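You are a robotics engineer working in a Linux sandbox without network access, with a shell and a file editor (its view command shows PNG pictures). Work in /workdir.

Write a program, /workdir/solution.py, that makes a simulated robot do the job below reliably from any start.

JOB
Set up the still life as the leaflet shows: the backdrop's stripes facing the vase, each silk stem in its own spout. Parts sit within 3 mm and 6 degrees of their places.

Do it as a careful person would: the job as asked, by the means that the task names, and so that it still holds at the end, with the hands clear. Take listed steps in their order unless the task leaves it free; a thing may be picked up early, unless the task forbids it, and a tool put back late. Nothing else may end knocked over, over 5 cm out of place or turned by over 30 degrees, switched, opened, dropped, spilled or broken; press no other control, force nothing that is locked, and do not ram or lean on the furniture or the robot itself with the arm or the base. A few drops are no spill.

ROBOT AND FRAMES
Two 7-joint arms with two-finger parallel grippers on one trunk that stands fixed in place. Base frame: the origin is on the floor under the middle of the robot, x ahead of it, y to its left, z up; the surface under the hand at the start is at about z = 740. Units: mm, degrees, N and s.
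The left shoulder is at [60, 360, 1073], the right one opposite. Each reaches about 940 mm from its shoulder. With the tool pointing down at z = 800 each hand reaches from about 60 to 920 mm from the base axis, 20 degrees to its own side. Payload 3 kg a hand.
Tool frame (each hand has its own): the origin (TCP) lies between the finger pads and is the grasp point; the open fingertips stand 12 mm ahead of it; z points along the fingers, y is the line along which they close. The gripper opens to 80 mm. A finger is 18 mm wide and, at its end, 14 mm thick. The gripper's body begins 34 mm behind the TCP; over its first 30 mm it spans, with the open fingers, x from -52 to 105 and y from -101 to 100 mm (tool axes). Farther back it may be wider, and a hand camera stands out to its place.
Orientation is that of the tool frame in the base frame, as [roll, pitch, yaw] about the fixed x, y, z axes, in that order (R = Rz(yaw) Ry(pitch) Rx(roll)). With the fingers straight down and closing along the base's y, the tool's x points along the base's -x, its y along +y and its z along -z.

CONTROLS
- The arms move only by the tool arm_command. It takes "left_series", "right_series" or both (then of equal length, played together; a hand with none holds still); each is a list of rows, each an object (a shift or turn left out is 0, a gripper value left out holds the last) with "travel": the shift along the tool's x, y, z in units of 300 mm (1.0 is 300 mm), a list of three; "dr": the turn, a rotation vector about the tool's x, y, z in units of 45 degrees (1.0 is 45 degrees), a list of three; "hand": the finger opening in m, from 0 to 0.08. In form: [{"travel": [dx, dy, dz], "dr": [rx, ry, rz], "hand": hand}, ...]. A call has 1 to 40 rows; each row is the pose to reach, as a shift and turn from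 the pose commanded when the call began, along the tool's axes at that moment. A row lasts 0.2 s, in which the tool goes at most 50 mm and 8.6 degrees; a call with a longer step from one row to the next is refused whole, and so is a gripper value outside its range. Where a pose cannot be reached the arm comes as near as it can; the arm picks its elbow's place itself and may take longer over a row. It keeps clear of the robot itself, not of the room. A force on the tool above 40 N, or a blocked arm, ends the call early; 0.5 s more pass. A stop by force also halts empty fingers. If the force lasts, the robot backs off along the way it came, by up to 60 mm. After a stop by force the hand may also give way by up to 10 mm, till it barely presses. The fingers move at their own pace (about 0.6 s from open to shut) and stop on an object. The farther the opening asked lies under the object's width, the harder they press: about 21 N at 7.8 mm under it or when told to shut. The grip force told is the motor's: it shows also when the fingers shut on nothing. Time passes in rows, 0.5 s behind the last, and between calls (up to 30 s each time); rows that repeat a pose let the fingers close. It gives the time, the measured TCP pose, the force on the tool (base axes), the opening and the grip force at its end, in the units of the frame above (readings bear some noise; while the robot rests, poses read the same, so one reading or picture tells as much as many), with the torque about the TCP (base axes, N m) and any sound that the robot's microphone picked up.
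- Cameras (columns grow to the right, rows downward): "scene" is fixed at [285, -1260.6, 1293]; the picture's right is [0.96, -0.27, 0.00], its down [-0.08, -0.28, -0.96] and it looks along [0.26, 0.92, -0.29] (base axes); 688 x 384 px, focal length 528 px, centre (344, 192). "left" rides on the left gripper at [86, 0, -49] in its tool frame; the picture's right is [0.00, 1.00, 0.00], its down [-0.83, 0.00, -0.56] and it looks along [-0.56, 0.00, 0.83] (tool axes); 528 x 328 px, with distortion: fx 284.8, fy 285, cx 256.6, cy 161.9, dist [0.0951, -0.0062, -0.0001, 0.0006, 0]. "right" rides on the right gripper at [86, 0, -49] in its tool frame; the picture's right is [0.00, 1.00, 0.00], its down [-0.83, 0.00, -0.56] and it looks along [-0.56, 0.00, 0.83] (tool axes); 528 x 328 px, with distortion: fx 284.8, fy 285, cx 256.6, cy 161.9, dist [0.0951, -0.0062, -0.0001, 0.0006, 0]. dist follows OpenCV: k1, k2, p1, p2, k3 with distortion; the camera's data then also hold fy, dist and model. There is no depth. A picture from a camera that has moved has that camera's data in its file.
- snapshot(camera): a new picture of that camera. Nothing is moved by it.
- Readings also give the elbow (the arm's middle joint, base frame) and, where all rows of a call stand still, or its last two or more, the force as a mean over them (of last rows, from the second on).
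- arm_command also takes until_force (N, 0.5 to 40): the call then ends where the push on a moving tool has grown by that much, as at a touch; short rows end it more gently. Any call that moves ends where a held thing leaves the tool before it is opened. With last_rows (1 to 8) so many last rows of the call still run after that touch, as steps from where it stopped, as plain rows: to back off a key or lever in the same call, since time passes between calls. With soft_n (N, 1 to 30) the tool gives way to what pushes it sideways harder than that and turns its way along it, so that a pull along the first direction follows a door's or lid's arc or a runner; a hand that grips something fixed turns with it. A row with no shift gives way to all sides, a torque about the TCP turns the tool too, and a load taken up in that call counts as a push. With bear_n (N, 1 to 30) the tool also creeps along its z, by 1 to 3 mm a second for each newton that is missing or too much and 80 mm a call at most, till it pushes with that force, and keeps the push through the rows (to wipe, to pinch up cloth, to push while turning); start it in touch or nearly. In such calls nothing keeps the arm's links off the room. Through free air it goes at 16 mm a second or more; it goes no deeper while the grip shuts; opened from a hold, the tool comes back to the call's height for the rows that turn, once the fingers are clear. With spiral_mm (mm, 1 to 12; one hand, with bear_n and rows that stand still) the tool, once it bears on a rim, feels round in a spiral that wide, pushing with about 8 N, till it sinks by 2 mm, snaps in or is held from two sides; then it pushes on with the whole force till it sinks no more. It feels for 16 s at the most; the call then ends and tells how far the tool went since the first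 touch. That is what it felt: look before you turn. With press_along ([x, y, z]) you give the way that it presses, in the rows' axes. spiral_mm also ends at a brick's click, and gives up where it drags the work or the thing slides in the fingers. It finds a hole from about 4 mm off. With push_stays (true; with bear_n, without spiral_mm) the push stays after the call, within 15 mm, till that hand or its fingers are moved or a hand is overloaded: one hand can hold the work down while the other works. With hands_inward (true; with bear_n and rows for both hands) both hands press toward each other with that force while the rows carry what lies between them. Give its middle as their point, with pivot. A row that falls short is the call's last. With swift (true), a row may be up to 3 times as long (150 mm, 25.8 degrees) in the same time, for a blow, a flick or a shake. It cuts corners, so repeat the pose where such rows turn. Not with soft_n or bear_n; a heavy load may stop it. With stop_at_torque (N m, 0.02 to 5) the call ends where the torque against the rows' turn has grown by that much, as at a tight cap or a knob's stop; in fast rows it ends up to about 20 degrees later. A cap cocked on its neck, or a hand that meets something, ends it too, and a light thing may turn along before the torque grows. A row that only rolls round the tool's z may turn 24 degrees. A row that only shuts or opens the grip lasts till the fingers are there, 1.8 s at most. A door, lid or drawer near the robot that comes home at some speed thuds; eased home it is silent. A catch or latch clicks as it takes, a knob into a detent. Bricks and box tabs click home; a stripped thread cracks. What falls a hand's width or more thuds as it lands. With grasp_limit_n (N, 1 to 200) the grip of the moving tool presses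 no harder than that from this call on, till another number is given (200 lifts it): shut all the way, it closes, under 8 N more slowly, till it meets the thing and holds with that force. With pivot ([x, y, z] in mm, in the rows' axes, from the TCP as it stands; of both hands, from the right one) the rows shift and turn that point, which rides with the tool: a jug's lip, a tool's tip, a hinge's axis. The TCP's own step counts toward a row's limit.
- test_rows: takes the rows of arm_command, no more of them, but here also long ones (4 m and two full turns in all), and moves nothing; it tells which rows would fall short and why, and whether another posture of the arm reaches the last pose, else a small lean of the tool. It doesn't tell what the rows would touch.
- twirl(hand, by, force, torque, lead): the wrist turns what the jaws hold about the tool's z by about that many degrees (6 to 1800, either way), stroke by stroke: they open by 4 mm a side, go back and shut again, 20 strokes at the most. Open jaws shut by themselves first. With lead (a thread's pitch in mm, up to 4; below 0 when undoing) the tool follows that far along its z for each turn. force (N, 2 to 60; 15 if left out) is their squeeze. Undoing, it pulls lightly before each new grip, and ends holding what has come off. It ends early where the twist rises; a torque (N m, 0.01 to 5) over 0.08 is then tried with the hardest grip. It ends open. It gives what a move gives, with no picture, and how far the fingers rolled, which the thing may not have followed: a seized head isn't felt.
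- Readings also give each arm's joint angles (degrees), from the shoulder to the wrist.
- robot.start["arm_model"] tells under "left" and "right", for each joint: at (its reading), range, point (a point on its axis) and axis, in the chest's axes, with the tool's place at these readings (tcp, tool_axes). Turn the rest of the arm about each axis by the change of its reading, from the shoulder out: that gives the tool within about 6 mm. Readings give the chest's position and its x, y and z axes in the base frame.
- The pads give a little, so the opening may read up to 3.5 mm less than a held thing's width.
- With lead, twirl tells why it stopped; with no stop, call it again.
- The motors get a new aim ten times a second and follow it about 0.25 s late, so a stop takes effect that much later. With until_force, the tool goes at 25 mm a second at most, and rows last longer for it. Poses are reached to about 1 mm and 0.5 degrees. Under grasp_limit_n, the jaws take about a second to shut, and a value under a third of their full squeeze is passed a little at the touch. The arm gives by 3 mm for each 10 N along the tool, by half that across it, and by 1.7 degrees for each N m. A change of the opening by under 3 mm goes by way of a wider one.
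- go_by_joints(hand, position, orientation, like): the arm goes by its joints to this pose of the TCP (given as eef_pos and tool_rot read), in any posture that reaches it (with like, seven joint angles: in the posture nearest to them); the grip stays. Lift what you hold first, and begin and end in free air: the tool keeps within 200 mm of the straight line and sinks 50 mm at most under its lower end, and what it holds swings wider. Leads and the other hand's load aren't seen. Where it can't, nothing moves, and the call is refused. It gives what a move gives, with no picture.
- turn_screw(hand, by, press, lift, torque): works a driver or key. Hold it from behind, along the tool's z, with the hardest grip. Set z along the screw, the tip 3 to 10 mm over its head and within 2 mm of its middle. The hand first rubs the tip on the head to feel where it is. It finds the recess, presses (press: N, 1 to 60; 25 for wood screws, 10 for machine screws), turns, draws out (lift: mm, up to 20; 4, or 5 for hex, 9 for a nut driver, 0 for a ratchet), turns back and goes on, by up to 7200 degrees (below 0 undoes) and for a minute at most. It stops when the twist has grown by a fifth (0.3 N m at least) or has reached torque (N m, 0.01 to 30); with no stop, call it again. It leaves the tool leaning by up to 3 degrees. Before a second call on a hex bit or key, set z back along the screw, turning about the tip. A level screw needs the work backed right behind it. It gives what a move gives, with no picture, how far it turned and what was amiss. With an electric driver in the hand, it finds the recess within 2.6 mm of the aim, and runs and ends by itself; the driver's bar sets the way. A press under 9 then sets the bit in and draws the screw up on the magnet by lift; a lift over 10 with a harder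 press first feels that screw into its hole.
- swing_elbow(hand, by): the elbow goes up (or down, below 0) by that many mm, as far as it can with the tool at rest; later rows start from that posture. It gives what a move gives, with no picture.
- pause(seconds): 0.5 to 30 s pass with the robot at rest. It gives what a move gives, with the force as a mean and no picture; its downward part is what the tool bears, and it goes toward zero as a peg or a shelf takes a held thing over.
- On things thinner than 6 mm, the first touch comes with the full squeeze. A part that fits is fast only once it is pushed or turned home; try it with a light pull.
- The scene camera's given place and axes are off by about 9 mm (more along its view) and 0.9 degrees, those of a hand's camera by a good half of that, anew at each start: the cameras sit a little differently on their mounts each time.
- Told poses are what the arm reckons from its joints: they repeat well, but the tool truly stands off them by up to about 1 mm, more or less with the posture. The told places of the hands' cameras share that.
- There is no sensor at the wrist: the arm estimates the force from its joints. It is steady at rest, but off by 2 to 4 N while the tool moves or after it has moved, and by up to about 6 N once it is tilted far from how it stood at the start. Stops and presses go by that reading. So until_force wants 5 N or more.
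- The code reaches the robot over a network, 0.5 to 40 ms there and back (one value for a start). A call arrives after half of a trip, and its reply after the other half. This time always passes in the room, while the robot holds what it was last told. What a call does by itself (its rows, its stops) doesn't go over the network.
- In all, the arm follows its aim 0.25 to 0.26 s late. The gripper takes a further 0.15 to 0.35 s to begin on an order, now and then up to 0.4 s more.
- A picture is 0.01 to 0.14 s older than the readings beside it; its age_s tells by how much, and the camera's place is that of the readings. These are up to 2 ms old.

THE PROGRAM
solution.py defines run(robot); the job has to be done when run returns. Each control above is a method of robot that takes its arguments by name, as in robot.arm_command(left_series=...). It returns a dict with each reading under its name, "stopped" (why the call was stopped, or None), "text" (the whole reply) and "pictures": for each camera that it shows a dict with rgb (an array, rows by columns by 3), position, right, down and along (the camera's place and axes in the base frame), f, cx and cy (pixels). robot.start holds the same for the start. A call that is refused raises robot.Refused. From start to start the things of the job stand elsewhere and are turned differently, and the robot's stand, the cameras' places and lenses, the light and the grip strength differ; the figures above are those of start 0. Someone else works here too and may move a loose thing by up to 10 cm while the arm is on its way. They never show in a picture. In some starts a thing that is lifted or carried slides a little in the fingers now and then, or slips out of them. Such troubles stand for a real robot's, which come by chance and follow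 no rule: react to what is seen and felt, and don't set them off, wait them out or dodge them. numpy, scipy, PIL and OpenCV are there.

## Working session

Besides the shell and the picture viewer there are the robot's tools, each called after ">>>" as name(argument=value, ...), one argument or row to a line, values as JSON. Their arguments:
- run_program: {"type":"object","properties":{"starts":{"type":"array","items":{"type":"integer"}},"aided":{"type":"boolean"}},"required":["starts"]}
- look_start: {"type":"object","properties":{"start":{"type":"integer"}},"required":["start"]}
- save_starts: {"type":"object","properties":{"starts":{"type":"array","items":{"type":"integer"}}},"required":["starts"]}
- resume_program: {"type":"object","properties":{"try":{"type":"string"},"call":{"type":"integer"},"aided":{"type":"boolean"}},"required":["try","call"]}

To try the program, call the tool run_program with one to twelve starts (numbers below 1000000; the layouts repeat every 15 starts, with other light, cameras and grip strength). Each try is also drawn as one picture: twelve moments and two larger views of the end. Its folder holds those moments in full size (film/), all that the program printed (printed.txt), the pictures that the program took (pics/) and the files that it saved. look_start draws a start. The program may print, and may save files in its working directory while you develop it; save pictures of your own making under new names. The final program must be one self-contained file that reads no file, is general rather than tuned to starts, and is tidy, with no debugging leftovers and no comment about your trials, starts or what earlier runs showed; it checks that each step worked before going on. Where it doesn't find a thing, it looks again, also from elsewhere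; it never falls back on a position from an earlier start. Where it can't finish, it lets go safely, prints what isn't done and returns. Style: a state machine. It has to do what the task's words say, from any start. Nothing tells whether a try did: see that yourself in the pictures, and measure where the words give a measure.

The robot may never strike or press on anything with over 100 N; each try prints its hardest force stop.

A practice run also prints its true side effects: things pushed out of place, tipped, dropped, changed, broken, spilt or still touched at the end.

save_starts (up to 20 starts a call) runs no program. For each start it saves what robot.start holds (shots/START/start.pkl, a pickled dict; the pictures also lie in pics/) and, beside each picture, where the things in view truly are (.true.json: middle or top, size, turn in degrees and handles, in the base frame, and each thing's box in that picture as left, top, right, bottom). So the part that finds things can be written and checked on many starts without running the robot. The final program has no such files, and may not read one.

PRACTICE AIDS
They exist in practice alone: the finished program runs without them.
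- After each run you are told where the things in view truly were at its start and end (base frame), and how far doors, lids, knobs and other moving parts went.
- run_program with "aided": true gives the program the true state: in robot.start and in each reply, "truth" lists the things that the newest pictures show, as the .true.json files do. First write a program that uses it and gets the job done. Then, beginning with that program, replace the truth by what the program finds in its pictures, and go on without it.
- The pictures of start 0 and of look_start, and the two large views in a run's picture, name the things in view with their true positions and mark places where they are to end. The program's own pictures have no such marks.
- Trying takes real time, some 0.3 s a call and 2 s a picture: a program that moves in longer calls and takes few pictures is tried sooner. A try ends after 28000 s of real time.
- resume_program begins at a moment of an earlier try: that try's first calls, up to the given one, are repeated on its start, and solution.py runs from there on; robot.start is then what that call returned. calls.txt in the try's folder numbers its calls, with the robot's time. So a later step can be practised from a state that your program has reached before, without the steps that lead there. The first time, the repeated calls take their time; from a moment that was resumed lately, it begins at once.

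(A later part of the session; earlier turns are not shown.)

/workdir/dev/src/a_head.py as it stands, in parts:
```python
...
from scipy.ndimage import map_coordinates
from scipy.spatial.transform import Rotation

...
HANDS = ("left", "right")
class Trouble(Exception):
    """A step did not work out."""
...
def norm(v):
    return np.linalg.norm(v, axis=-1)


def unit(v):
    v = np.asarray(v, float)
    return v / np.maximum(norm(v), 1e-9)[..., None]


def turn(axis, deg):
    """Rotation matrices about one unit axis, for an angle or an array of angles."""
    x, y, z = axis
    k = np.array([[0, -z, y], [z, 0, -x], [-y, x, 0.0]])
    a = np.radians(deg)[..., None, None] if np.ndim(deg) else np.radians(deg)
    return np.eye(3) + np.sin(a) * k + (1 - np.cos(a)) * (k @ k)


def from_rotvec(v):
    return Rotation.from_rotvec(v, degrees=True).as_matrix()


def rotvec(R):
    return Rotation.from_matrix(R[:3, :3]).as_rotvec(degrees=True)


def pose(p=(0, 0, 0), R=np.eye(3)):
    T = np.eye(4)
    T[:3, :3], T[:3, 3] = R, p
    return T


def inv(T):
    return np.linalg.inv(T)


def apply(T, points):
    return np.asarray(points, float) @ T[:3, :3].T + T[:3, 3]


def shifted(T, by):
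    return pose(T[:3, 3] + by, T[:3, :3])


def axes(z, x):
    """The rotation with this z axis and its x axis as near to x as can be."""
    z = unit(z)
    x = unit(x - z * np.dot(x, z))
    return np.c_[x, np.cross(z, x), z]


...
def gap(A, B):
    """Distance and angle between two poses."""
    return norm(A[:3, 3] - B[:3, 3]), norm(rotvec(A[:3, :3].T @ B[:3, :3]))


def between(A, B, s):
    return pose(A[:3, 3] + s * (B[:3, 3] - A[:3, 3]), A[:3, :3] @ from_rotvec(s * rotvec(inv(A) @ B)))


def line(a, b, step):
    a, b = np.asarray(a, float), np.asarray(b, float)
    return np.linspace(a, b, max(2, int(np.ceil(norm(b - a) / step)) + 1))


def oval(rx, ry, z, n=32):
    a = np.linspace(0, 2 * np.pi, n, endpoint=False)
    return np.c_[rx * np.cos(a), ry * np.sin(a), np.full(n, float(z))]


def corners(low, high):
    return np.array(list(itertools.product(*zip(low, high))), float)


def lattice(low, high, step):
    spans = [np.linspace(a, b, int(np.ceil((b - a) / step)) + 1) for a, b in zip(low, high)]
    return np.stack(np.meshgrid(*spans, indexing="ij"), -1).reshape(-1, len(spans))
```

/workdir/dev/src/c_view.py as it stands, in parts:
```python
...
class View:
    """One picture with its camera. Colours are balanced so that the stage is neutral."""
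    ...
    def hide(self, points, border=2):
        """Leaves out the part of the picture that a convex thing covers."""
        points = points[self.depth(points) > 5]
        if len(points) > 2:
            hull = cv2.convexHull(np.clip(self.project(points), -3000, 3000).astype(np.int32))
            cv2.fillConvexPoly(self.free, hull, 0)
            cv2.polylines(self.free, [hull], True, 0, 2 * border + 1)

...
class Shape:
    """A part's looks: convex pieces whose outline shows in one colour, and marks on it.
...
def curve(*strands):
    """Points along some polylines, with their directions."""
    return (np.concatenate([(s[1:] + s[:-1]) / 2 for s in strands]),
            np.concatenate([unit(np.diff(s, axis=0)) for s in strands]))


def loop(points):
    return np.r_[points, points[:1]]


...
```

View /tmp/a.png

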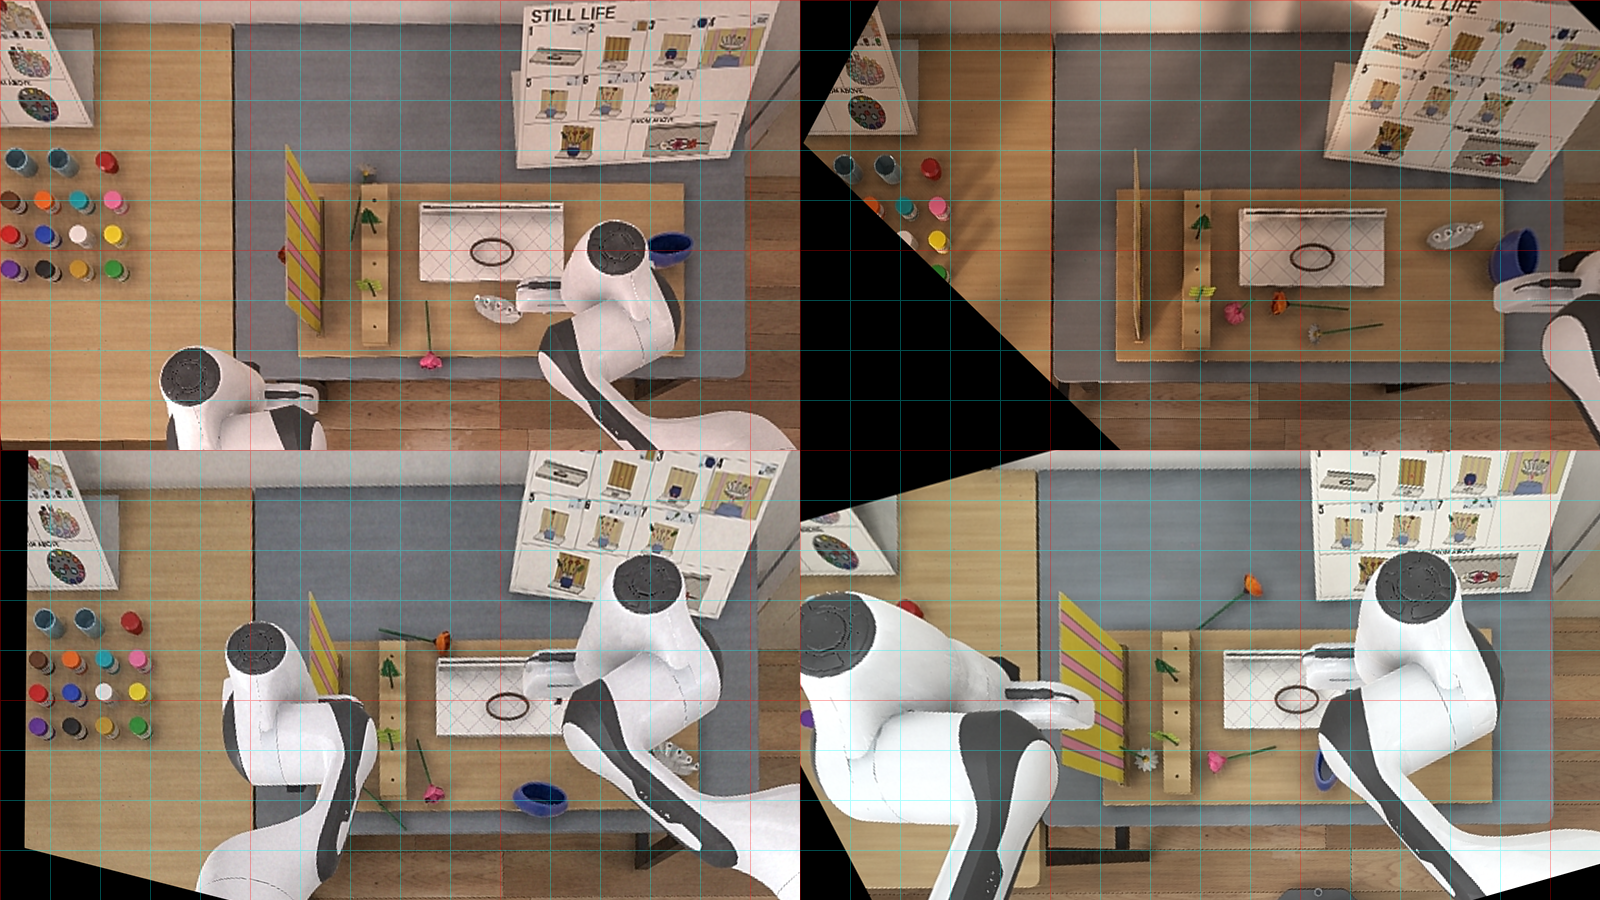

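View /tmp/b.png

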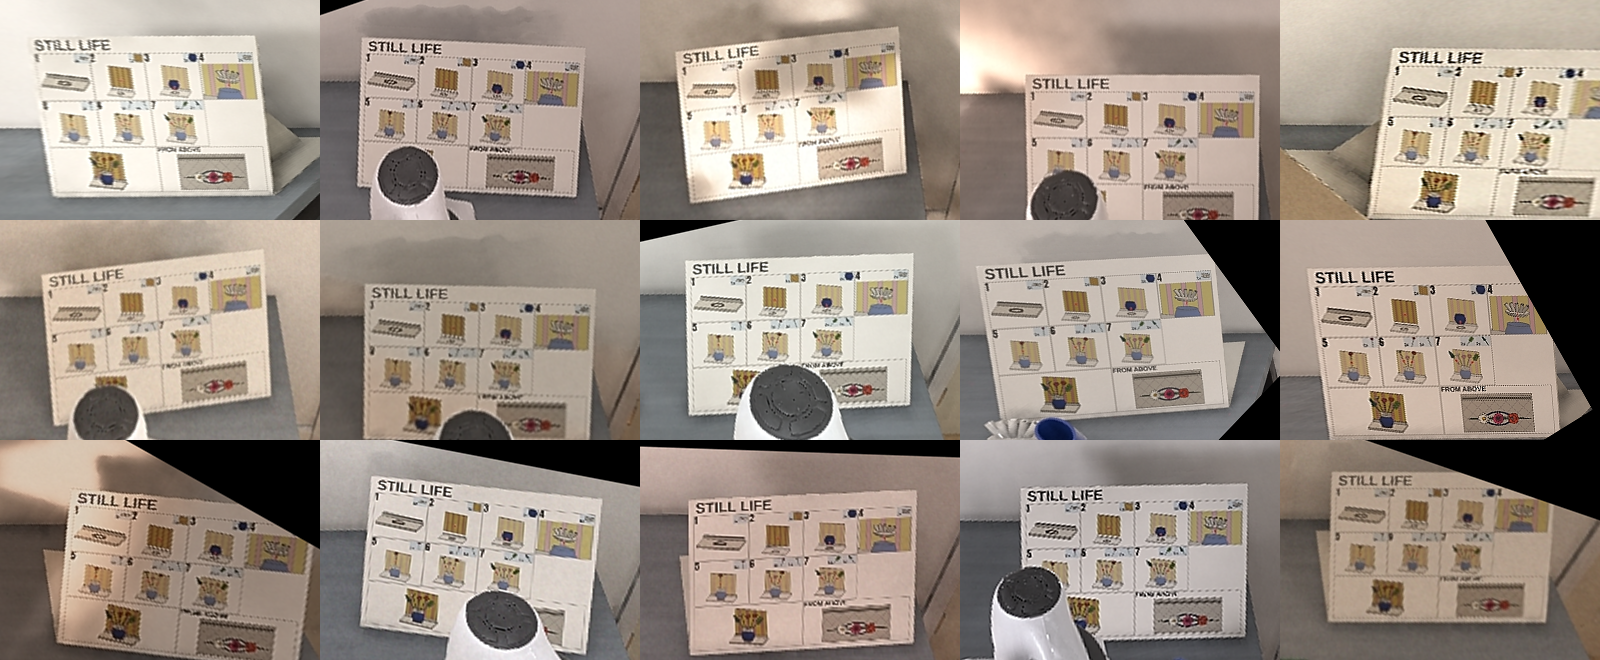

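View /tmp/c.png

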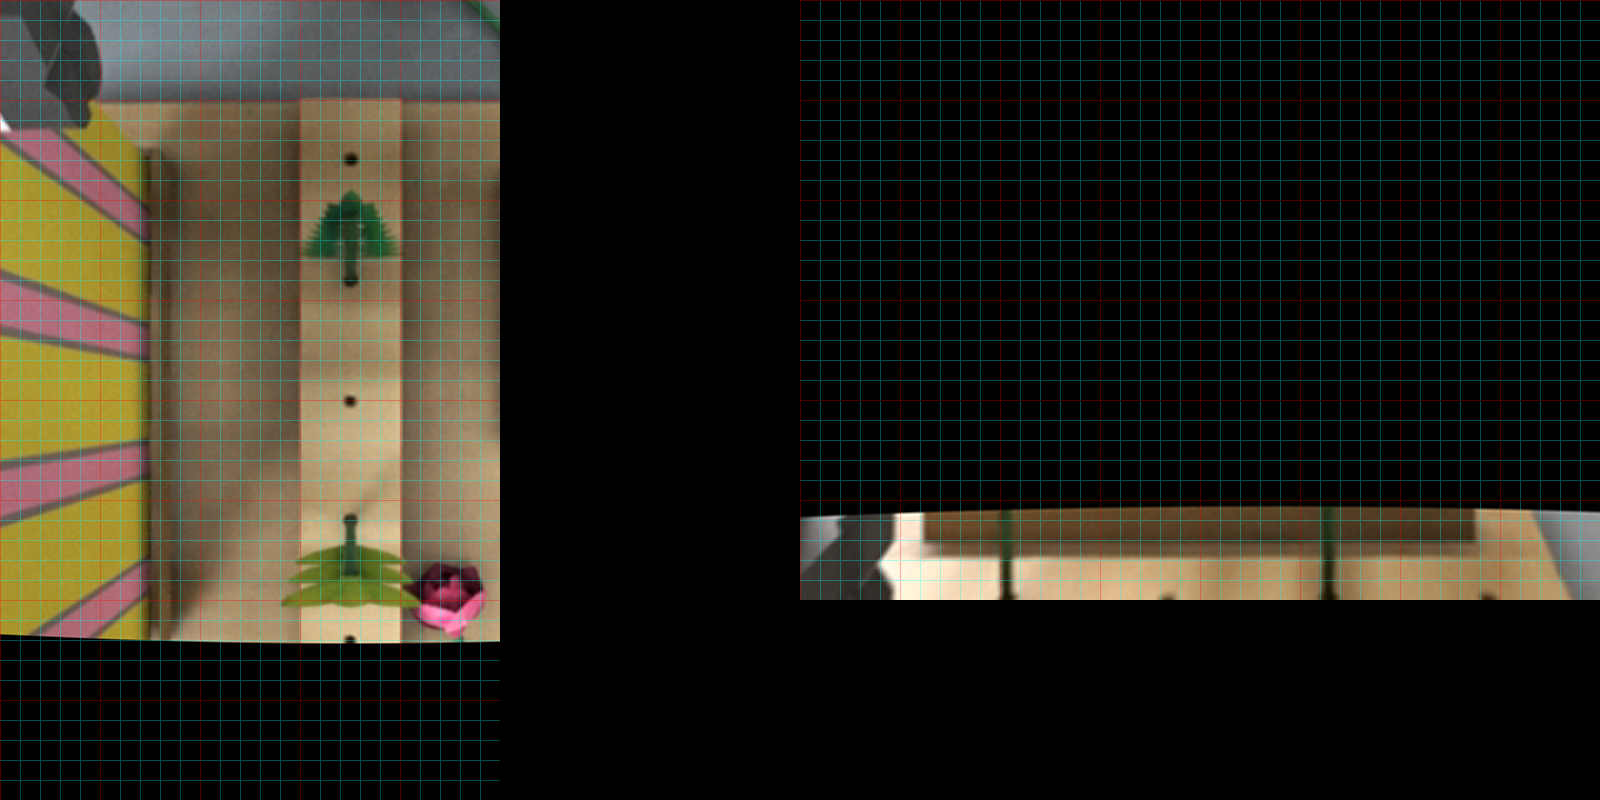

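```bash
cd /workdir
cd dev; python3 - <<'EOF'
s=open('kin.py').read()
body='''
# ---------------------------------------------------------------- the arms

def angle_about(axis, a, b):
    a = a - (a @ axis)[..., None] * axis
    b = b - (b @ axis)[..., None] * axis
    return np.degrees(np.arctan2(np.cross(a, b) @ axis, (a * b).sum(-1)))


def two_turns(w1, w2, a, b):
    """Both pairs of angles with turn(w1, t1) turn(w2, t2) a = b, for axes square to each other."""
    a = a + 0 * b
    u, v = b @ w1, a @ w2
    rest = (b * b).sum(-1) - u * u - v * v
    side = np.sqrt(np.where(rest >= 0, rest, np.nan))
    for sign in (1, -1):
        mid = u[..., None] * w1 + v[..., None] * w2 + sign * side[..., None] * np.cross(w1, w2)
        yield angle_about(w1, mid, b), angle_about(w2, a, mid)


class Chain:
    """The joints of one arm, kept as they stand when all read zero."""

    # Balls round the links: link, place from the shoulder (y to the inner side), radius.
    BALLS = np.array([
        (0, 0, 0, -290, 105), (0, 0, 0, -190, 75), (0, 0, 0, -100, 70), (0, 0, 55, 0, 72), (0, 0, -55, 0, 72),
        (1, 0, 0, 90, 70), (1, 0, 0, 160, 64), (2, 10, 0, 230, 66), (2, 82, 52, 316, 64), (2, 82, -52, 316, 64),
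        (3, 30, 0, 380, 68), (3, 0, 0, 440, 62), (4, 0, 15, 500, 60), (4, 0, 55, 560, 50), (4, 0, 75, 620, 45),
        (4, 0, 68, 700, 58), (5, 0, 0, 700, 58), (5, -45, 0, 700, 56), (5, -88, 0, 680, 52), (5, -88, 0, 725, 50)])

    def __init__(self, model, chest):
        self.limits = np.array(model["range"])
        self.axis = unit(np.array(model["axis"]) @ chest[:3, :3].T)
        self.point = apply(chest, model["point"])
        tool = chest @ pose(model["tcp"], axes(model["tool_axes"][2], np.array(model["tool_axes"][0])))
        R, t = self.links(-np.array(model["at"]))
        self.axis = np.einsum("kij,kj->ki", R, self.axis)
        self.point = np.einsum("kij,kj->ki", R, self.point) + t
        self.tool = pose(t[6], R[6]) @ tool
        self.ball_link = self.BALLS[:, 0].astype(int)
        self.ball_place = self.point[0] + self.BALLS[:, 1:4] * [1, -np.sign(self.point[0, 1]), 1]

    def links(self, q):
        q = np.asarray(q, float)
        R, t, Rs, ts = np.eye(3), np.zeros(3), [], []
        for k in range(7):
            S = turn(self.axis[k], q[..., k])
            t = t + (R @ (self.point[k] - S @ self.point[k])[..., None])[..., 0]
            R = R @ S
            Rs.append(R), ts.append(t)
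        return np.stack(Rs, -3), np.stack(ts, -2)

    def place(self, q):
        """The tool's place and axes and the middles of the balls, for rows of joint angles."""
        R, t = self.links(q)
        balls = np.einsum("nkij,kj->nki", R[:, self.ball_link], self.ball_place) + t[:, self.ball_link]
        return R[:, 6] @ self.tool[:3, 3] + t[:, 6], R[:, 6] @ self.tool[:3, :3], balls

    def tool_at(self, q):
        p, R, _ = self.place(np.array([q]))
        return pose(p[0], R[0])

    def slack(self, q):
        """Degrees left to the nearest joint stop or to the stretched arm."""
        ends = np.minimum(q - self.limits[:, 0], self.limits[:, 1] - q).min(-1)
        return np.minimum(ends, q[..., 3] - 33)

    def postures(self, T, last=None):
        """All joint angles that put the tool at T, for a range of angles of the last joint."""
        w, c = self.axis, self.point
        q7 = np.arange(*self.limits[6], 3.0) if last is None else last
        whole = T @ inv(self.tool)
        R6 = whole[:3, :3] @ turn(w[6], -q7)
        wrist = apply(whole, c[6]) + R6 @ (c[4] - c[6])
        a, b = c[4] - c[3], c[0] - c[3]
        cos = (a @ a + b @ b - norm(wrist - c[0]) ** 2) / (2 * norm(a) * norm(b))
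        q4 = (angle_about(w[3], a, b) - np.degrees(np.arccos(np.where(abs(cos) < 1, cos, np.nan)))) % 360
        R4 = turn(w[3], q4)
        from_wrist = np.einsum("kji,kj->ki", R6, c[0] - wrist)
        from_forearm = np.einsum("kji,j->ki", R4, b) - a
        found = []
        for q5, q6 in two_turns(w[4], w[5], from_wrist, from_forearm):
            R3 = R6 @ turn(w[5], -q6) @ turn(w[4], -q5) @ R4.transpose(0, 2, 1)
            for q1, q2 in two_turns(w[0], w[1], w[2], R3 @ w[2]):
                rest = turn(w[1], -q2) @ turn(w[0], -q1) @ R3
                found.append(np.c_[q1, q2, angle_about(w[2], w[1], rest @ w[1]), q4, q5, q6, q7])
        q = np.concatenate(found)
        q = q[np.isfinite(q).all(1)]
        return q[self.slack(q) > 4]

    def follow(self, q, T):
        """The posture at T that the arm slides into from q, or None."""
        p, R, _ = self.place(np.array([q]))
        for _ in range(8):
            Rs, ts = self.links(q)
            axis = np.einsum("kij,kj->ki", Rs, self.axis)
            arm = p[0] - np.einsum("kij,kj->ki", Rs, self.point) - ts
            J = np.r_[np.radians(np.cross(axis, arm)).T, 5 * axis.T]
            error = np.r_[T[:3, 3] - p[0], 5 * rotvec(T[:3, :3] @ R[0].T)]
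            if norm(error) < 0.5:
                return q if self.slack(q) > 3 else None
            q = q + np.clip(J.T @ np.linalg.solve(J @ J.T + 0.02 * np.eye(6), error), -12, 12)
            p, R, _ = self.place(np.array([q]))
        return None


def balls(points, radius):
    points = np.reshape(points, (-1, 3))
    return np.c_[points, np.full(len(points), float(radius))]


NOTHING = np.zeros((0, 4))
PALM = np.concatenate([
    balls(lattice((0, -81, -100), (0, 81, -54), 23), 21), balls(lattice((-12, -78, -40), (12, 78, -40), 24), 6),
    balls(lattice((-40, -6, -74), (-40, 6, -54), 20), 14), balls(line((35, 0, -92), (75, 0, -74), 15), 9),
    balls((93, 0, -66), 22), balls([(0, 0, -122), (0, 0, -155)], 46), balls([(0, 68, -135), (0, -68, -135)], 26)])
FINGER = np.concatenate([balls(lattice((-5.3, 4, -4), (5.3, 10, 8), 6), 4),
                         balls([(0, 10, -11), (0, 14, -19), (0, 16, -28)], 10)])
TOOL_DOWN = axes(-Z, -X)
CAMERA = pose((86, 0, -49), axes((-0.5625, 0, 0.8268), Y))


def hand_balls(opening, load=NOTHING):
    finger = FINGER + [0, opening / 2, 0, 0]
    return np.concatenate([PALM, finger, finger * [1, -1, 1, 1], load])


def block(T, low, high, rounding=0.0):
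    """An obstacle: a box in the frame T, grown all round by rounding."""
    low, high = np.array(low, float), np.array(high, float)
    return T @ pose((low + high) / 2), (high - low) / 2, rounding


class Space:
    """What an arm has to keep clear of: blocks, and balls for the other arm."""

    def __init__(self, blocks, others=NOTHING):
        self.blocks, self.others = list(blocks), others
        self.axes = np.concatenate([b[0][:3, :3] for b in blocks], axis=1).astype(np.float32)
        self.offsets = np.concatenate([b[0][:3, 3] @ b[0][:3, :3] for b in blocks]).astype(np.float32)
        self.halves = np.concatenate([b[1] for b in blocks]).astype(np.float32)
        self.rounding = np.array([b[2] for b in blocks], np.float32)

    def distance(self, points, spare=0.0):
        """From each point to the nearest thing; the other arm counts as spare mm nearer."""
        flat = points.reshape(-1, 3).astype(np.float32)
        d = np.abs(flat @ self.axes - self.offsets) - self.halves
        x, y, z = d[:, 0::3], d[:, 1::3], d[:, 2::3]
        outside = np.sqrt(np.maximum(x, 0) ** 2 + np.maximum(y, 0) ** 2 + np.maximum(z, 0) ** 2)
        d = (outside + np.minimum(np.maximum(np.maximum(x, y), z), 0) - self.rounding).min(1)
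        if len(self.others):
            d = np.minimum(d, (cdist(flat, self.others[:, :3]) - self.others[:, 3]).min(1) - spare)
        return d.reshape(points.shape[:-1])

    def hand_room(self, poses, hand):
        poses = np.reshape(poses, (-1, 4, 4))
        points = hand[:, :3] @ poses[:, :3, :3].transpose(0, 2, 1) + poses[:, None, :3, 3]
        return (self.distance(points, 15) - hand[:, 3]).min(1)

    def sees(self, eye, targets, short=25):
        """The share of the targets with nothing between them and the eye."""
        targets = np.reshape(targets, (-1, 3))
        ends = targets + unit(eye - targets) * short
        points = eye + np.linspace(0, 1, 60)[:, None, None] * (ends - eye)
        return float(np.mean(self.distance(points).min(0) > 1.5))


class Arm:
    """One arm with its hand and camera: its readings, its planning and its moves."""

    WEIGHTS = np.array([1.5, 1.5, 1.2, 1.2, 0.7, 0.7, 0.4])

    def __init__(self, robot, name, readings):
        self.robot, self.name, self.readings = robot, name, readings
        chest = pose(readings["chest position"], np.array(readings["chest axes"]).T)
        self.chain = Chain(robot.start["arm_model"][name], chest)
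        self.mount, self.white = np.eye(4), np.ones(3)
        self.load = NOTHING
        self.settled = True
        self.random = np.random.default_rng(0)

    @property
    def T(self):
        R = Rotation.from_euler("xyz", self.readings[self.name + "_tool_rot"], degrees=True).as_matrix()
        return pose(self.readings[self.name + "_eef_pos"], R)

    @property
    def q(self):
        return np.array(self.readings[self.name + "_joint angles"])

    @property
    def opening(self):
        return self.readings[self.name + "_opening"]

    @property
    def hand(self):
        return hand_balls(self.opening, self.load)

    def body(self, q=None, hand=None):
        """Balls round the whole arm."""
        hand = self.hand if hand is None else hand
        p, R, links = self.chain.place(np.array([self.q if q is None else q]))
        return np.r_[np.c_[links[0], Chain.BALLS[:, 4]], np.c_[hand[:, :3] @ R[0].T + p[0], hand[:, 3]]]

    def link_room(self, q, space):
        """How far the links keep from the room, and the hand from its own upper arm."""
        p, R, links = self.chain.place(q)
        radii = Chain.BALLS[:, 4]
        room = (space.distance(links[:, 5:], 15) - radii[5:]).min(1)
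        tips = np.array([(0, 85, -75), (0, -85, -75), (93, 0, -66), (0, 0, 0)]) @ R.transpose(0, 2, 1) + p[:, None]
        own = norm(tips[:, :, None] - links[:, None, :16]) - radii[:16] - 35
        wrist = norm(links[:, 15:, None] - links[:, None, :6]) - radii[:6] - 70
        return np.minimum(room, np.minimum(own.min((1, 2)), wrist.min((1, 2))))

    def room(self, q, space, hand):
        p, R, _ = self.chain.place(q)
        points = hand[:, :3] @ R.transpose(0, 2, 1) + p[:, None]
        return np.minimum(self.link_room(q, space), (space.distance(points, 15) - hand[:, 3]).min(1))

    def posture(self, poses, space, near=None, margin=12):
        """The best postures for going through these poses in straight lines, and their cost."""
        q = self.chain.postures(poses[0])
        if not len(q):
            return None
        near = self.q if near is None else near
        room = self.link_room(q, space)
        wrist_line = np.maximum(0, 14 - abs(q[:, 5])) * np.maximum(0, 1 - abs(abs(q[:, 4]) - 90) / 40)
        cost = (0.25 * norm((q - near) * self.WEIGHTS) + 2.5 * np.maximum(0, 25 - self.chain.slack(q))
                + np.maximum(0, 50 - room) + 0.15 * abs(q[:, 2]) + 0.1 * abs(q[:, 0]) + 2 * wrist_line)
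        tried = []
        for k in np.argsort(cost):
            if room[k] < margin or any(norm(q[k] - other) < 25 for other in tried):
                continue
            tried.append(q[k])
            path = self.trace(q[k], poses)
            if path is not None and self.link_room(path, space).min() > margin - 4:
                return path, cost[k] + 2 * max(0, 15 - self.chain.slack(path).min())
            if len(tried) > 3:
                break
        return None

    def trace(self, q, poses):
        path = [q]
        for A, B in zip(poses, poses[1:]):
            distance, turned = gap(A, B)
            for s in np.linspace(0, 1, int(max(distance / 40, turned / 12)) + 2)[1:]:
                q = self.chain.follow(path[-1], between(A, B, s))
                if q is None or abs(q - path[-1]).max() > 28:
                    return None
                path.append(q)
        return np.array(path)

    def route(self, goal, space):
        """Postures to go through by the joints, as far from everything as can be found."""
        hand, start = self.hand, self.q
        ends = np.array([start, goal])
        tight = self.room(ends, space, hand)

        def free(a, b, margin):
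            q = np.linspace(a, b, int(norm((b - a) * self.WEIGHTS) / 2.5) + 2)
            away = norm((q[:, None] - ends) * self.WEIGHTS)
            need = np.minimum(margin, (tight - 3 + 0.8 * away).min(1))
            return all((self.room(q[k::4], space, hand) > need[k::4]).all() for k in range(min(4, len(q))))

        for margin, tries in ((35, 120), (22, 400), (12, 700)):
            path = ends if free(start, goal, margin) else self.grow(ends, lambda a, b: free(a, b, margin), tries)
            if path is not None:
                short = [0]
                while short[-1] < len(path) - 1:
                    later = range(len(path) - 1, short[-1], -1)
                    short.append(next(k for k in later if k == short[-1] + 1 or free(path[short[-1]], path[k], margin)))
                return [path[k] for k in short[1:]]
        raise Trouble(f"no free way for the {self.name} arm")

    def grow(self, ends, free, tries):
        """Grows a tree of free joint moves from either end till the two meet."""
        trees = [[(end, None)] for end in ends]
        for tree in trees:
            T = self.chain.tool_at(tree[0][0])
            for by in (70 * Z, 140 * Z - 30 * X, 240 * Z - 70 * X, -80 * T[:3, 2], 60 * Z - 140 * T[:3, 2]):
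                path = self.trace(tree[0][0], [T, shifted(T, by)])
                if path is not None and free(path[0], path[-1]):
                    tree.append((path[-1], 0))
        pairs = sorted(itertools.product(*(range(len(tree)) for tree in trees)), key=sum)[1:]
        low, high = self.chain.limits.T + [[8], [-8]]
        for k in range(tries):
            if pairs:
                meeting = pairs.pop(0)
            else:
                one, other = trees[k % 2], trees[1 - k % 2]
                aim = ends[0] + self.random.random() * (ends[1] - ends[0]) + self.random.normal(0, 15 + k / 12, 7)
                aim = np.clip(aim, np.maximum(low, [-999, -999, -999, 42, -999, -999, -999]), high)
                parent = np.argmin([norm((q - aim) * self.WEIGHTS) for q, _ in one])
                step = aim - one[parent][0]
                q = one[parent][0] + step * min(1, 45 / norm(step * self.WEIGHTS))
                if not free(one[parent][0], q):
                    continue
                one.append((q, parent))
                meeting = (len(one) - 1, np.argmin([norm((x - q) * self.WEIGHTS) for x, _ in other]))[::1 - 2 * (k % 2)]
            if free(trees[0][meeting[0]][0], trees[1][meeting[1]][0]):
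                halves = [[], []]
                for half, tree, node in zip(halves, trees, meeting):
                    while node is not None:
                        half.append(tree[node][0])
                        node = tree[node][1]
                return halves[0][::-1] + halves[1]
        return None

    def note(self, reply):
        self.readings.update({k: v for k, v in reply.items() if k != "pictures"})
        return reply.get("stopped")

    def travel(self, goal, space, T=None):
        """Goes through free air to a posture; T is the exact pose meant by it."""
        for q in self.route(goal, space):
            self.swing(q, T if T is not None and np.array_equal(q, goal) else self.chain.tool_at(q))

    def swing(self, q, T, splits=3):
        start = self.q
        if abs(q - start).max() < 0.3:
            return
        try:
            orientation = Rotation.from_matrix(T[:3, :3]).as_euler("xyz", degrees=True)
            stopped = self.note(self.robot.go_by_joints(
                hand=self.name, position=T[:3, 3].tolist(), orientation=orientation.tolist(), like=q.tolist()))
        except self.robot.Refused as why:
            if not splits:
                raise Trouble(f"the {self.name} arm refuses a move: {why}")
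            middle = (start + q) / 2
            self.swing(middle, self.chain.tool_at(middle), splits - 1)
            return self.swing(q, T, splits - 1)
        self.settled = False
        if stopped or gap(self.T, T)[0] > 10:
            raise Trouble(f"the {self.name} arm was stopped on its way: {stopped}")

    def slide(self, *poses, speed=100, opening=None, hold=0, **options):
        """Moves the tool through poses in straight lines; returns why it was stopped, if it was."""
        back, rows = inv(self.T), []
        for A, B in zip((self.T,) + poses, poses):
            distance, turned = gap(A, B)
            count = int(np.ceil(max(distance / (0.2 * speed), turned / min(7.5, 0.06 * speed), 1)))
            rows += [back @ between(A, B, (k + 1) / count) for k in range(count)]
        while len(rows) + hold > 40:
            rows = rows[::-2][::-1]
        rows = [{"travel": (T[:3, 3] / 300).tolist(), "dr": (rotvec(T) / 45).tolist()} for T in rows + rows[-1:] * hold]
        if opening is not None:
            rows[0]["hand"] = float(np.clip(opening, 0, 80)) / 1000
        self.settled = hold >= 3
        return self.note(self.robot.arm_command(**{self.name + "_series": rows}, **options))

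    def grip(self, opening, **options):
        self.slide(self.T, opening=opening, hold=4, **options)
        return self.opening

    def settle(self):
        if not self.settled:
            self.note(self.robot.pause(seconds=0.5))
            self.settled = True

    def look(self):
        """A picture from the hand at rest, without the part that its own fingers cover."""
        self.settle()
        view = View(self.robot.snapshot(camera=self.name)["pictures"][self.name], self.mount, self.white)
        for side in (1, -1):
            for low, high in (((-10, -1, -7), (10, 16, 13)), ((-11, 4, -40), (11, 28, -5))):
                view.hide(apply(self.T, (corners(low, high) + Y * self.opening / 2) * [1, side, 1]), 4)
        return view

'''
open('src/b_arm.py','w').write(body)
h=open('src/a_head.py').read().replace("from scipy.spatial.transform","from scipy.spatial.distance import cdist\nfrom scipy.spatial.transform")
open('src/a_head.py','w').write(h)
EOF
cat > src/d_parts.py <<'EOF'

# ---------------------------------------------------------------- the parts

# The stage's frame: the middle of its top, x toward the slot, y to the left, z up.
STAGE_HEIGHT = 768.0
BOARD_LEVEL, TABLE_LEVEL, RAIL_TOP = -16.0, -28.0, 22.0
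RING = pose((-22, 0, 0))
SLOT = pose((58, 0, 0))
HOLDER = pose((-50, 340, BOARD_LEVEL), turn(Z, 90))
RACK_HOLES = np.array([(x, 225, 24) for x in (70, 10, -50, -110, -170)], float)
FURNITURE = [((-262, -502, -100), (450, 1600, TABLE_LEVEL)), ((-390, 503, -100), (450, 1600, TABLE_LEVEL)),
             ((-220, -380, -30), (120, 380, BOARD_LEVEL)), ((-75, -140, -20), (75, 140, 0)),
             ((50, -136, 0), (67, 136, RAIL_TOP)), ((-46, -40, 0), (2, 40, 5)),
             ((-200, 200, -20), (100, 250, 24)), ((-188, 331, -20), (88, 349, 8)),
             ((-120, 700, -30), (450, 1600, 70)), ((200, 750, -30), (450, 1600, 260)),
             ((445, -2000, -800), (900, 2000, 1500))]
ROBOT_BASE = block(np.eye(4), (-400, -560, 0), (240, 560, 745))


def stage_shape():
    lines = []
    for side, k in itertools.product((1, -1), range(-5, 6)):
        t = np.arange(-20, 20) * 0.17 + 0.08
        p = np.c_[45.8 + 45.5 * t, 9.9 + 44.95 * (k + side * t), 0 * t]
        plain = (abs(p[:, 0] + 14) < 56) & (abs(p[:, 1]) < 135) & (norm((p - RING[:3, 3]) / [36, 54, 1]) > 1)
        lines += [p[i:i + 2] for i in np.nonzero(plain[1:] & plain[:-1])[0]]
    return Shape([corners((-75, -140, BOARD_LEVEL), (75, 140, 0)), corners((50, -135.5, 0), (66.3, 135.5, RAIL_TOP))],
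                 "white", [(curve(*lines), "dark", 1, Z),
                           (curve(line((58, -125, 21), (58, 125, 21), 6)), "dark", 4, Z),
                           (curve(loop(apply(RING, oval(24.5, 40.6, 2.6, 48)))), "dark", 6, Z)], step=6)


def card_shape():
    """The backdrop. Its frame: the middle of its lower edge, with the stripes facing -x."""
    return Shape([corners((-1.5, -130, 0), (1.5, 130, 250))], "yellow", step=6)


def vase_shape():
    """Its frame: the middle of its foot, y along its length."""
    rings = [oval(b, a, z) for z, a, b in ((0, 36, 18.5), (4, 36, 18.5), (10, 40.2, 20.2), (20, 47.2, 23.5),
                                           (30, 52.5, 26), (42, 55, 27.5), (55, 53.8, 26.8), (68, 50.6, 25),
                                           (78, 45.3, 22.2), (88, 45.1, 22))]
    return Shape([np.r_[a, b] for a, b in zip(rings, rings[1:])], "blue",
                 [(curve(loop(oval(17.9, 41.1, 88, 64))), "dark", 0, Z)], step=3)


# The lid's frame: the middle of its plug's underside, y along the row. A spout's: its mouth, z outward.
SPOUTS = {name: pose((0, side * y, z), turn(X, -side * lean)) for name, side, y, z, lean in (
    ("rose", 1, 0, 46.1, 0), ("daisy", 1, 23.5, 44.8, 18), ("poppy", -1, 23.5, 44.8, 18),
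    ("fern", 1, 44.2, 40.8, 36), ("sprig", -1, 44.2, 40.8, 36))}
LID_SEAT = pose((0, 0, 80.5))


def lid_shape():
    tubes = [apply(S, np.r_[oval(6.6, 6.6, 0, 16), oval(6.6, 6.6, -35, 16)]) for S in SPOUTS.values()]
    bores = [(curve(loop(apply(S, oval(3, 3, -1.6, 10)))), "dark", 0, S[:3, 2]) for S in SPOUTS.values()]
    plate = np.r_[oval(23.4, 46.5, 7.3), oval(23.4, 46.5, 13.4)]
    return Shape([plate] + tubes, "white", bores, step=2.5)


STAGE, CARD, VASE, LID = stage_shape(), card_shape(), vase_shape(), lid_shape()
HALF_TURN = pose(R=turn(Z, 180))


def lid_grips():
    """Tool poses on an outer spout that lean the hand's wide body away from the backdrop."""
    across, along, out = SPOUTS["fern"][:3, :3].T
    closing = unit(across - along)
    pointing = -np.sin(np.radians(120)) * out + np.cos(np.radians(120)) * np.cross(closing, out)
    R = np.c_[np.cross(closing, pointing), closing, pointing]
    grip = pose(SPOUTS["fern"][:3, 3] - R @ (-1.5, 0, 1), R)
    flip = np.diag([1.0, -1, 1, 1])
    return [g @ half for g in (grip, flip @ grip @ flip) for half in (np.eye(4), HALF_TURN)]

EOF
cat > build.sh <<'EOF'
#!/bin/bash
# build.sh [extra file]: concatenates the sources into solution.py
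cd /workdir/dev; if [ -n "$1" ]; then cat src/[a-y]_*.py "$@" > ../solution.py; else cat src/*.py > ../solution.py; fi; python3 -m py_compile ../solution.py; wc -l ../solution.py
EOF
chmod +x build.sh
cat > xbase.py <<'EOF'
import pickle,time
np.set_printoptions(suppress=True,precision=2,linewidth=170)
class X0:
    def __init__(s,robot):
        s.r=robot; rd={k:v for k,v in robot.start.items() if k!='pictures'}; s.rd=rd
        s.arm={h:Arm(robot,h,rd) for h in HANDS}; s.L,s.R=s.arm['left'],s.arm['right']
        s.R.mount=pose([-0.2,2.27,2.44],from_rotvec([0.22,0.18,0.24])); s.L.mount=pose([1.25,2.06,5.95],from_rotvec([0,-.16,-.29]))
        s.S=pose((655,-25,768)); s.extra={'leaflet':block(s.S@pose((190,-250,-28),turn(Y,36)),(0,-220,0),(150,220,335))}
    def space(s,a,skip=()):
        o=s.L if a is s.R else s.R
        return Space([block(s.S,*f) for f in FURNITURE]+[ROBOT_BASE]+[b for k,b in s.extra.items() if k not in skip],o.body())
    def go(s,a,*poses):
        t=time.time(); sp=s.space(a); r=a.posture(poses,sp)
        if r is None: print('NO POSTURE',a.name,poses[0][:3,3]); raise Trouble('x')
        a.travel(r[0][0],sp,poses[0]); s.rep(a,f'go {time.time()-t:.1f}s want {r[0][0].round()}')
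    def rep(s,a,tag):
        print(tag,a.name,s.rd['time'],a.T[:3,3],a.q.round(),'op',a.opening,s.rd[a.name+'_grasp_force'],'F',s.rd[a.name+'_contact_force'],s.rd[a.name+'_wrist_torque'],s.rd.get('stopped'),s.rd.get('sound',''))
    def snap(s,a,name,show=()):
        a.settle(); r=s.r.snapshot(camera=a.name); p=r['pictures'][a.name]
        pickle.dump({'pic':p,'truth':r.get('truth'),'read':dict(s.rd)},open(name+'.pkl','wb')); cv2.imwrite(name+'.png',p['rgb'][:,:,::-1])
        for t in r.get('truth') or []:
            if any(k in t['name'] for k in show): print('   truth',name,t['name'],t['centre'],t['yaw'],t['tilt'],t['foot_top_z'])
        return View(p,a.mount)
    def watch(s,a,target,dist,az,el,rolls=(0,180,45,-45,90,-90,135,-135)):
        d=turn(Z,az)@turn(Y,el)@X; best=None; sp=s.space(a)
        for ro in rolls:
            T=pose(np.array(target)-d*dist,axes(d,turn(Z,az)@Y)@turn(Z,ro))@inv(CAMERA)
            if sp.hand_room(T,a.hand)[0]<15: continue
            r=a.posture([T],sp)
            if r and (best is None or r[1]<best[0]): best=(r[1],T)
        if best is None: print('NO WATCH',az,el); return False
        s.go(a,best[1]); return True
    def park(s,a): s.go(a,pose((330,(1 if a is s.L else -1)*520,1180),TOOL_DOWN))
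EOF
cat > x1.py <<'EOF'
def run(robot):
    x=X0(robot); L,R,S=x.L,x.R,x.S
    C0=S@HOLDER; x.extra['card']=block(C0,(-5,-130,0),(5,130,250))
    x.extra['leaves']=block(S,(-120,200,0),(20,250,150))
    x.extra['vase']=block(pose((483,-76,752),turn(Z,43)),(-10,-35,0),(10,35,75),20)
    x.park(L)
    x.watch(R,apply(C0,(0,0,150)),330,80,25); x.snap(R,'card_0')
    x.watch(R,apply(C0,(0,0,150)),330,45,30); x.snap(R,'card_1')
    x.watch(R,apply(S,(-50,225,80)),230,20,20); x.snap(R,'leaf_0')
    x.park(R)
    G=pose((0,0,232),axes(-Z,-Y))
    P=shifted(C0@G,(0,-3,0))
    L.grip(40)
    x.go(L,shifted(P,50*Z),P,shifted(P,100*Z)); x.snap(L,'card_2')
    L.slide(P,until_force=8); x.rep(L,'down'); L.grip(0); x.rep(L,'grip'); x.snap(L,'card_3')
    L.slide(shifted(P,(0,3,0)),shifted(P,(0,3,40)),speed=40); x.rep(L,'lift')
    L.slide(shifted(P,(0,3,190)),speed=150); x.rep(L,'lift')
    del x.extra['card']; L.load=balls(apply(inv(G),lattice((0,-130,0),(0,130,230),30)),6)
    C1=S@SLOT
    x.go(L,shifted(C1@G,45*Z),C1@G)
    x.watch(R,apply(C1,(0,0,45)),290,0,30); x.snap(R,'card_4',['backdrop']); x.snap(L,'card_5')
    L.slide(shifted(C1@G,27*Z),hold=3); x.rep(L,'hover'); x.snap(R,'card_6',['backdrop'])
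    L.slide(shifted(C1@G,-2*Z),until_force=6); x.rep(L,'in'); x.snap(R,'card_7',['backdrop'])
    L.grip(30); x.snap(R,'card_8',['backdrop']); L.slide(shifted(L.T,60*Z)); x.snap(R,'card_9',['backdrop'])
    L.load=NOTHING
EOF
./build.sh xbase.py x1.py
```

```text
814 ../solution.py
```

>>> run_program(
  starts=[0],
  aided=true,
)

```text
start 0: the program ran to its end; ended at 54 s after 37 calls; force stops 0; side effects: none; picture: runs/005_start0/film.png
truly, at the start (base frame, mm): striped backdrop middle [605.0, 315.0, 877.0], turned 0.0 degrees; flat vase middle [483.0, -76.0, 796.0], turned 133.0 degrees; five spout lid middle [530.0, -335.0, 776.0], turned -21.0 degrees; silk fern middle [665.0, 200.0, 835.0], turned -90.0 degrees; silk daisy middle [433.0, 67.0, 754.0], turned 86.0 degrees; silk rose middle [449.0, 132.0, 759.0], turned 4.0 degrees; silk poppy middle [823.0, 124.0, 753.0], turned 149.0 degrees; silk leaf sprig middle [544.0, 200.0, 834.0], turned -90.0 degrees; still life stage middle [655.0, -25.0, 771.0], turned -90.0 degrees; flower leaflet middle [952.0, -270.0, 873.0], turned -89.0 degrees
truly, at the end (base frame, mm): striped backdrop middle [707.0, -26.0, 893.0], turned -90.0 degrees; flat vase middle [483.0, -76.0, 796.0], turned 134.0 degrees; five spout lid middle [530.0, -335.0, 776.0], turned -21.0 degrees; silk fern middle [665.0, 200.0, 835.0], turned -90.0 degrees; silk daisy middle [433.0, 67.0, 754.0], turned 86.0 degrees; silk rose middle [449.0, 132.0, 759.0], turned 4.0 degrees; silk poppy middle [823.0, 124.0, 753.0], turned 149.0 degrees; silk leaf sprig middle [544.0, 200.0, 834.0], turned -90.0 degrees; still life board middle [605.0, -25.0, 766.0], turned -90.0 degrees; still life stage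 middle [655.0, -25.0, 771.0], turned -90.0 degrees; flower leaflet middle [952.0, -270.0, 873.0], turned -89.0 degrees
 [0.2, -0.2, 1.1] [-0.06, 0.03, 0.31] None 
go 1.5s want [ 23.  13.  28. 117.  45.  22.  -2.] right 7.0 [ 490.4  156.  1049.3] [ 24.  13.  27. 117.  44.  22.  -1.] op 80.1 0.0 F [0.5, 0.5, -0.2] [-0.19, 0.09, 0.06] None 
go 2.4s want [ 42.  24.   8. 114. -64.  21.  85.] right 11.4 [494.5 160.1 937.5] [ 43.  24.   7. 114. -64.  21.  85.] op 80.1 0.0 F [0.6, 0.6, -1.8] [-0.06, 0.0, -0.06] None 
go 2.9s want [ -2. -49. -20. 142. -15.  85. -14.] right 16.9 [ 329.5 -520.4 1179.8] [ -3. -48. -20. 142. -15.  85. -14.] op 80.1 0.0 F [0.0, 0.0, 0.9] [-0.12, 0.02, 0.21] None 
go 3.0s want [  33.    2.  -29.  122.    1.   56. -176.] left 23.4 [ 604.7  311.5 1033.5] [  27.    2.  -22.  122.    1.   56. -176.] op 39.9 0.0 F [0.0, 0.8, 2.4] [-0.11, 0.08, 0.01] None 
down left 27.0 [605.2 312.  984.6] [  26.    6.  -21.  125.    3.   49. -177.] op 39.9 0.1 F [-0.6, -0.5, 1.8] [-0.08, -0.11, 0.11] None 
grip left 28.9 [605.2 311.9 984.6] [  26.    6.  -21.  125.    3.   49. -177.] op 2.8 20.9 F [-0.7, -1.5, 3.1] [-0.05, -0.12, 0.12] None 
lift left 30.6 [ 604.9  315.3 1024.2] [  26.    3.  -21.  122.    1.   55. -176.] op 2.8 20.9 F [0.5, -0.2, -1.4] [-0.03, 0.22, 0.09] None 
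lift left 32.1 [ 604.7  314.3 1173.6] [  25.   -3.  -20.  107.   -1.   76. -174.] op 2.8 20.9 F [0.6, 0.2, -1.2] [-0.06, 0.23, 0.12] None 
go 10.0s want [ 63.  68. -81.  54.  67.  96. 100.] left 41.2 [ 713.   -25.1 1044.5] [ 62.  65. -75.  54.  61.  94. 101.] op 2.8 21.1 F [0.6, 1.6, -0.7] [-0.33, 0.06, 0.13] None 
go 5.9s want [  -3.   19.   26.  120. -134.   -5. -173.] right 46.7 [554.5 -55.1 940.3] [  -2.   19.   25.  120. -137.   -5. -170.] op 80.1 0.0 F [1.7, -0.6, -0.2] [-0.06, 0.15, 0.03] None 
   truth card_4 striped backdrop [713.0, -26.0, 937.0] -90.0 0 [812.0, 1063.0]
hover left 50.1 [ 713.   -25.3 1027. ] [ 64.  65. -75.  57.  62.  91. 100.] op 2.8 21.2 F [0.1, -1.1, 2.2] [-0.11, 0.18, 0.08] None 
   truth card_6 striped backdrop [713.0, -26.0, 920.0] -90.0 0 [794.0, 1045.0]
in left 51.3 [ 713.2  -24.7 1020.2] [ 64.  66. -74.  58.  61.  90. 100.] op 2.8 20.8 F [0.3, -1.5, -0.9] [0.08, 0.12, 0.17] stopped in row 1 (left hand): the force on the tool changed by as much as was asked; the commanded pose now lies on the row's line, as far along as the tool got 
   truth card_7 striped backdrop [713.0, -25.0, 913.0] -90.0 0 [788.0, 1039.0]
   truth card_8 striped backdrop [707.0, -26.0, 893.0] -90.0 3 [768.0, 1018.0]
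   truth card_9 striped backdrop [707.0, -26.0, 893.0] -90.0 3 [768.0, 1018.0]
```

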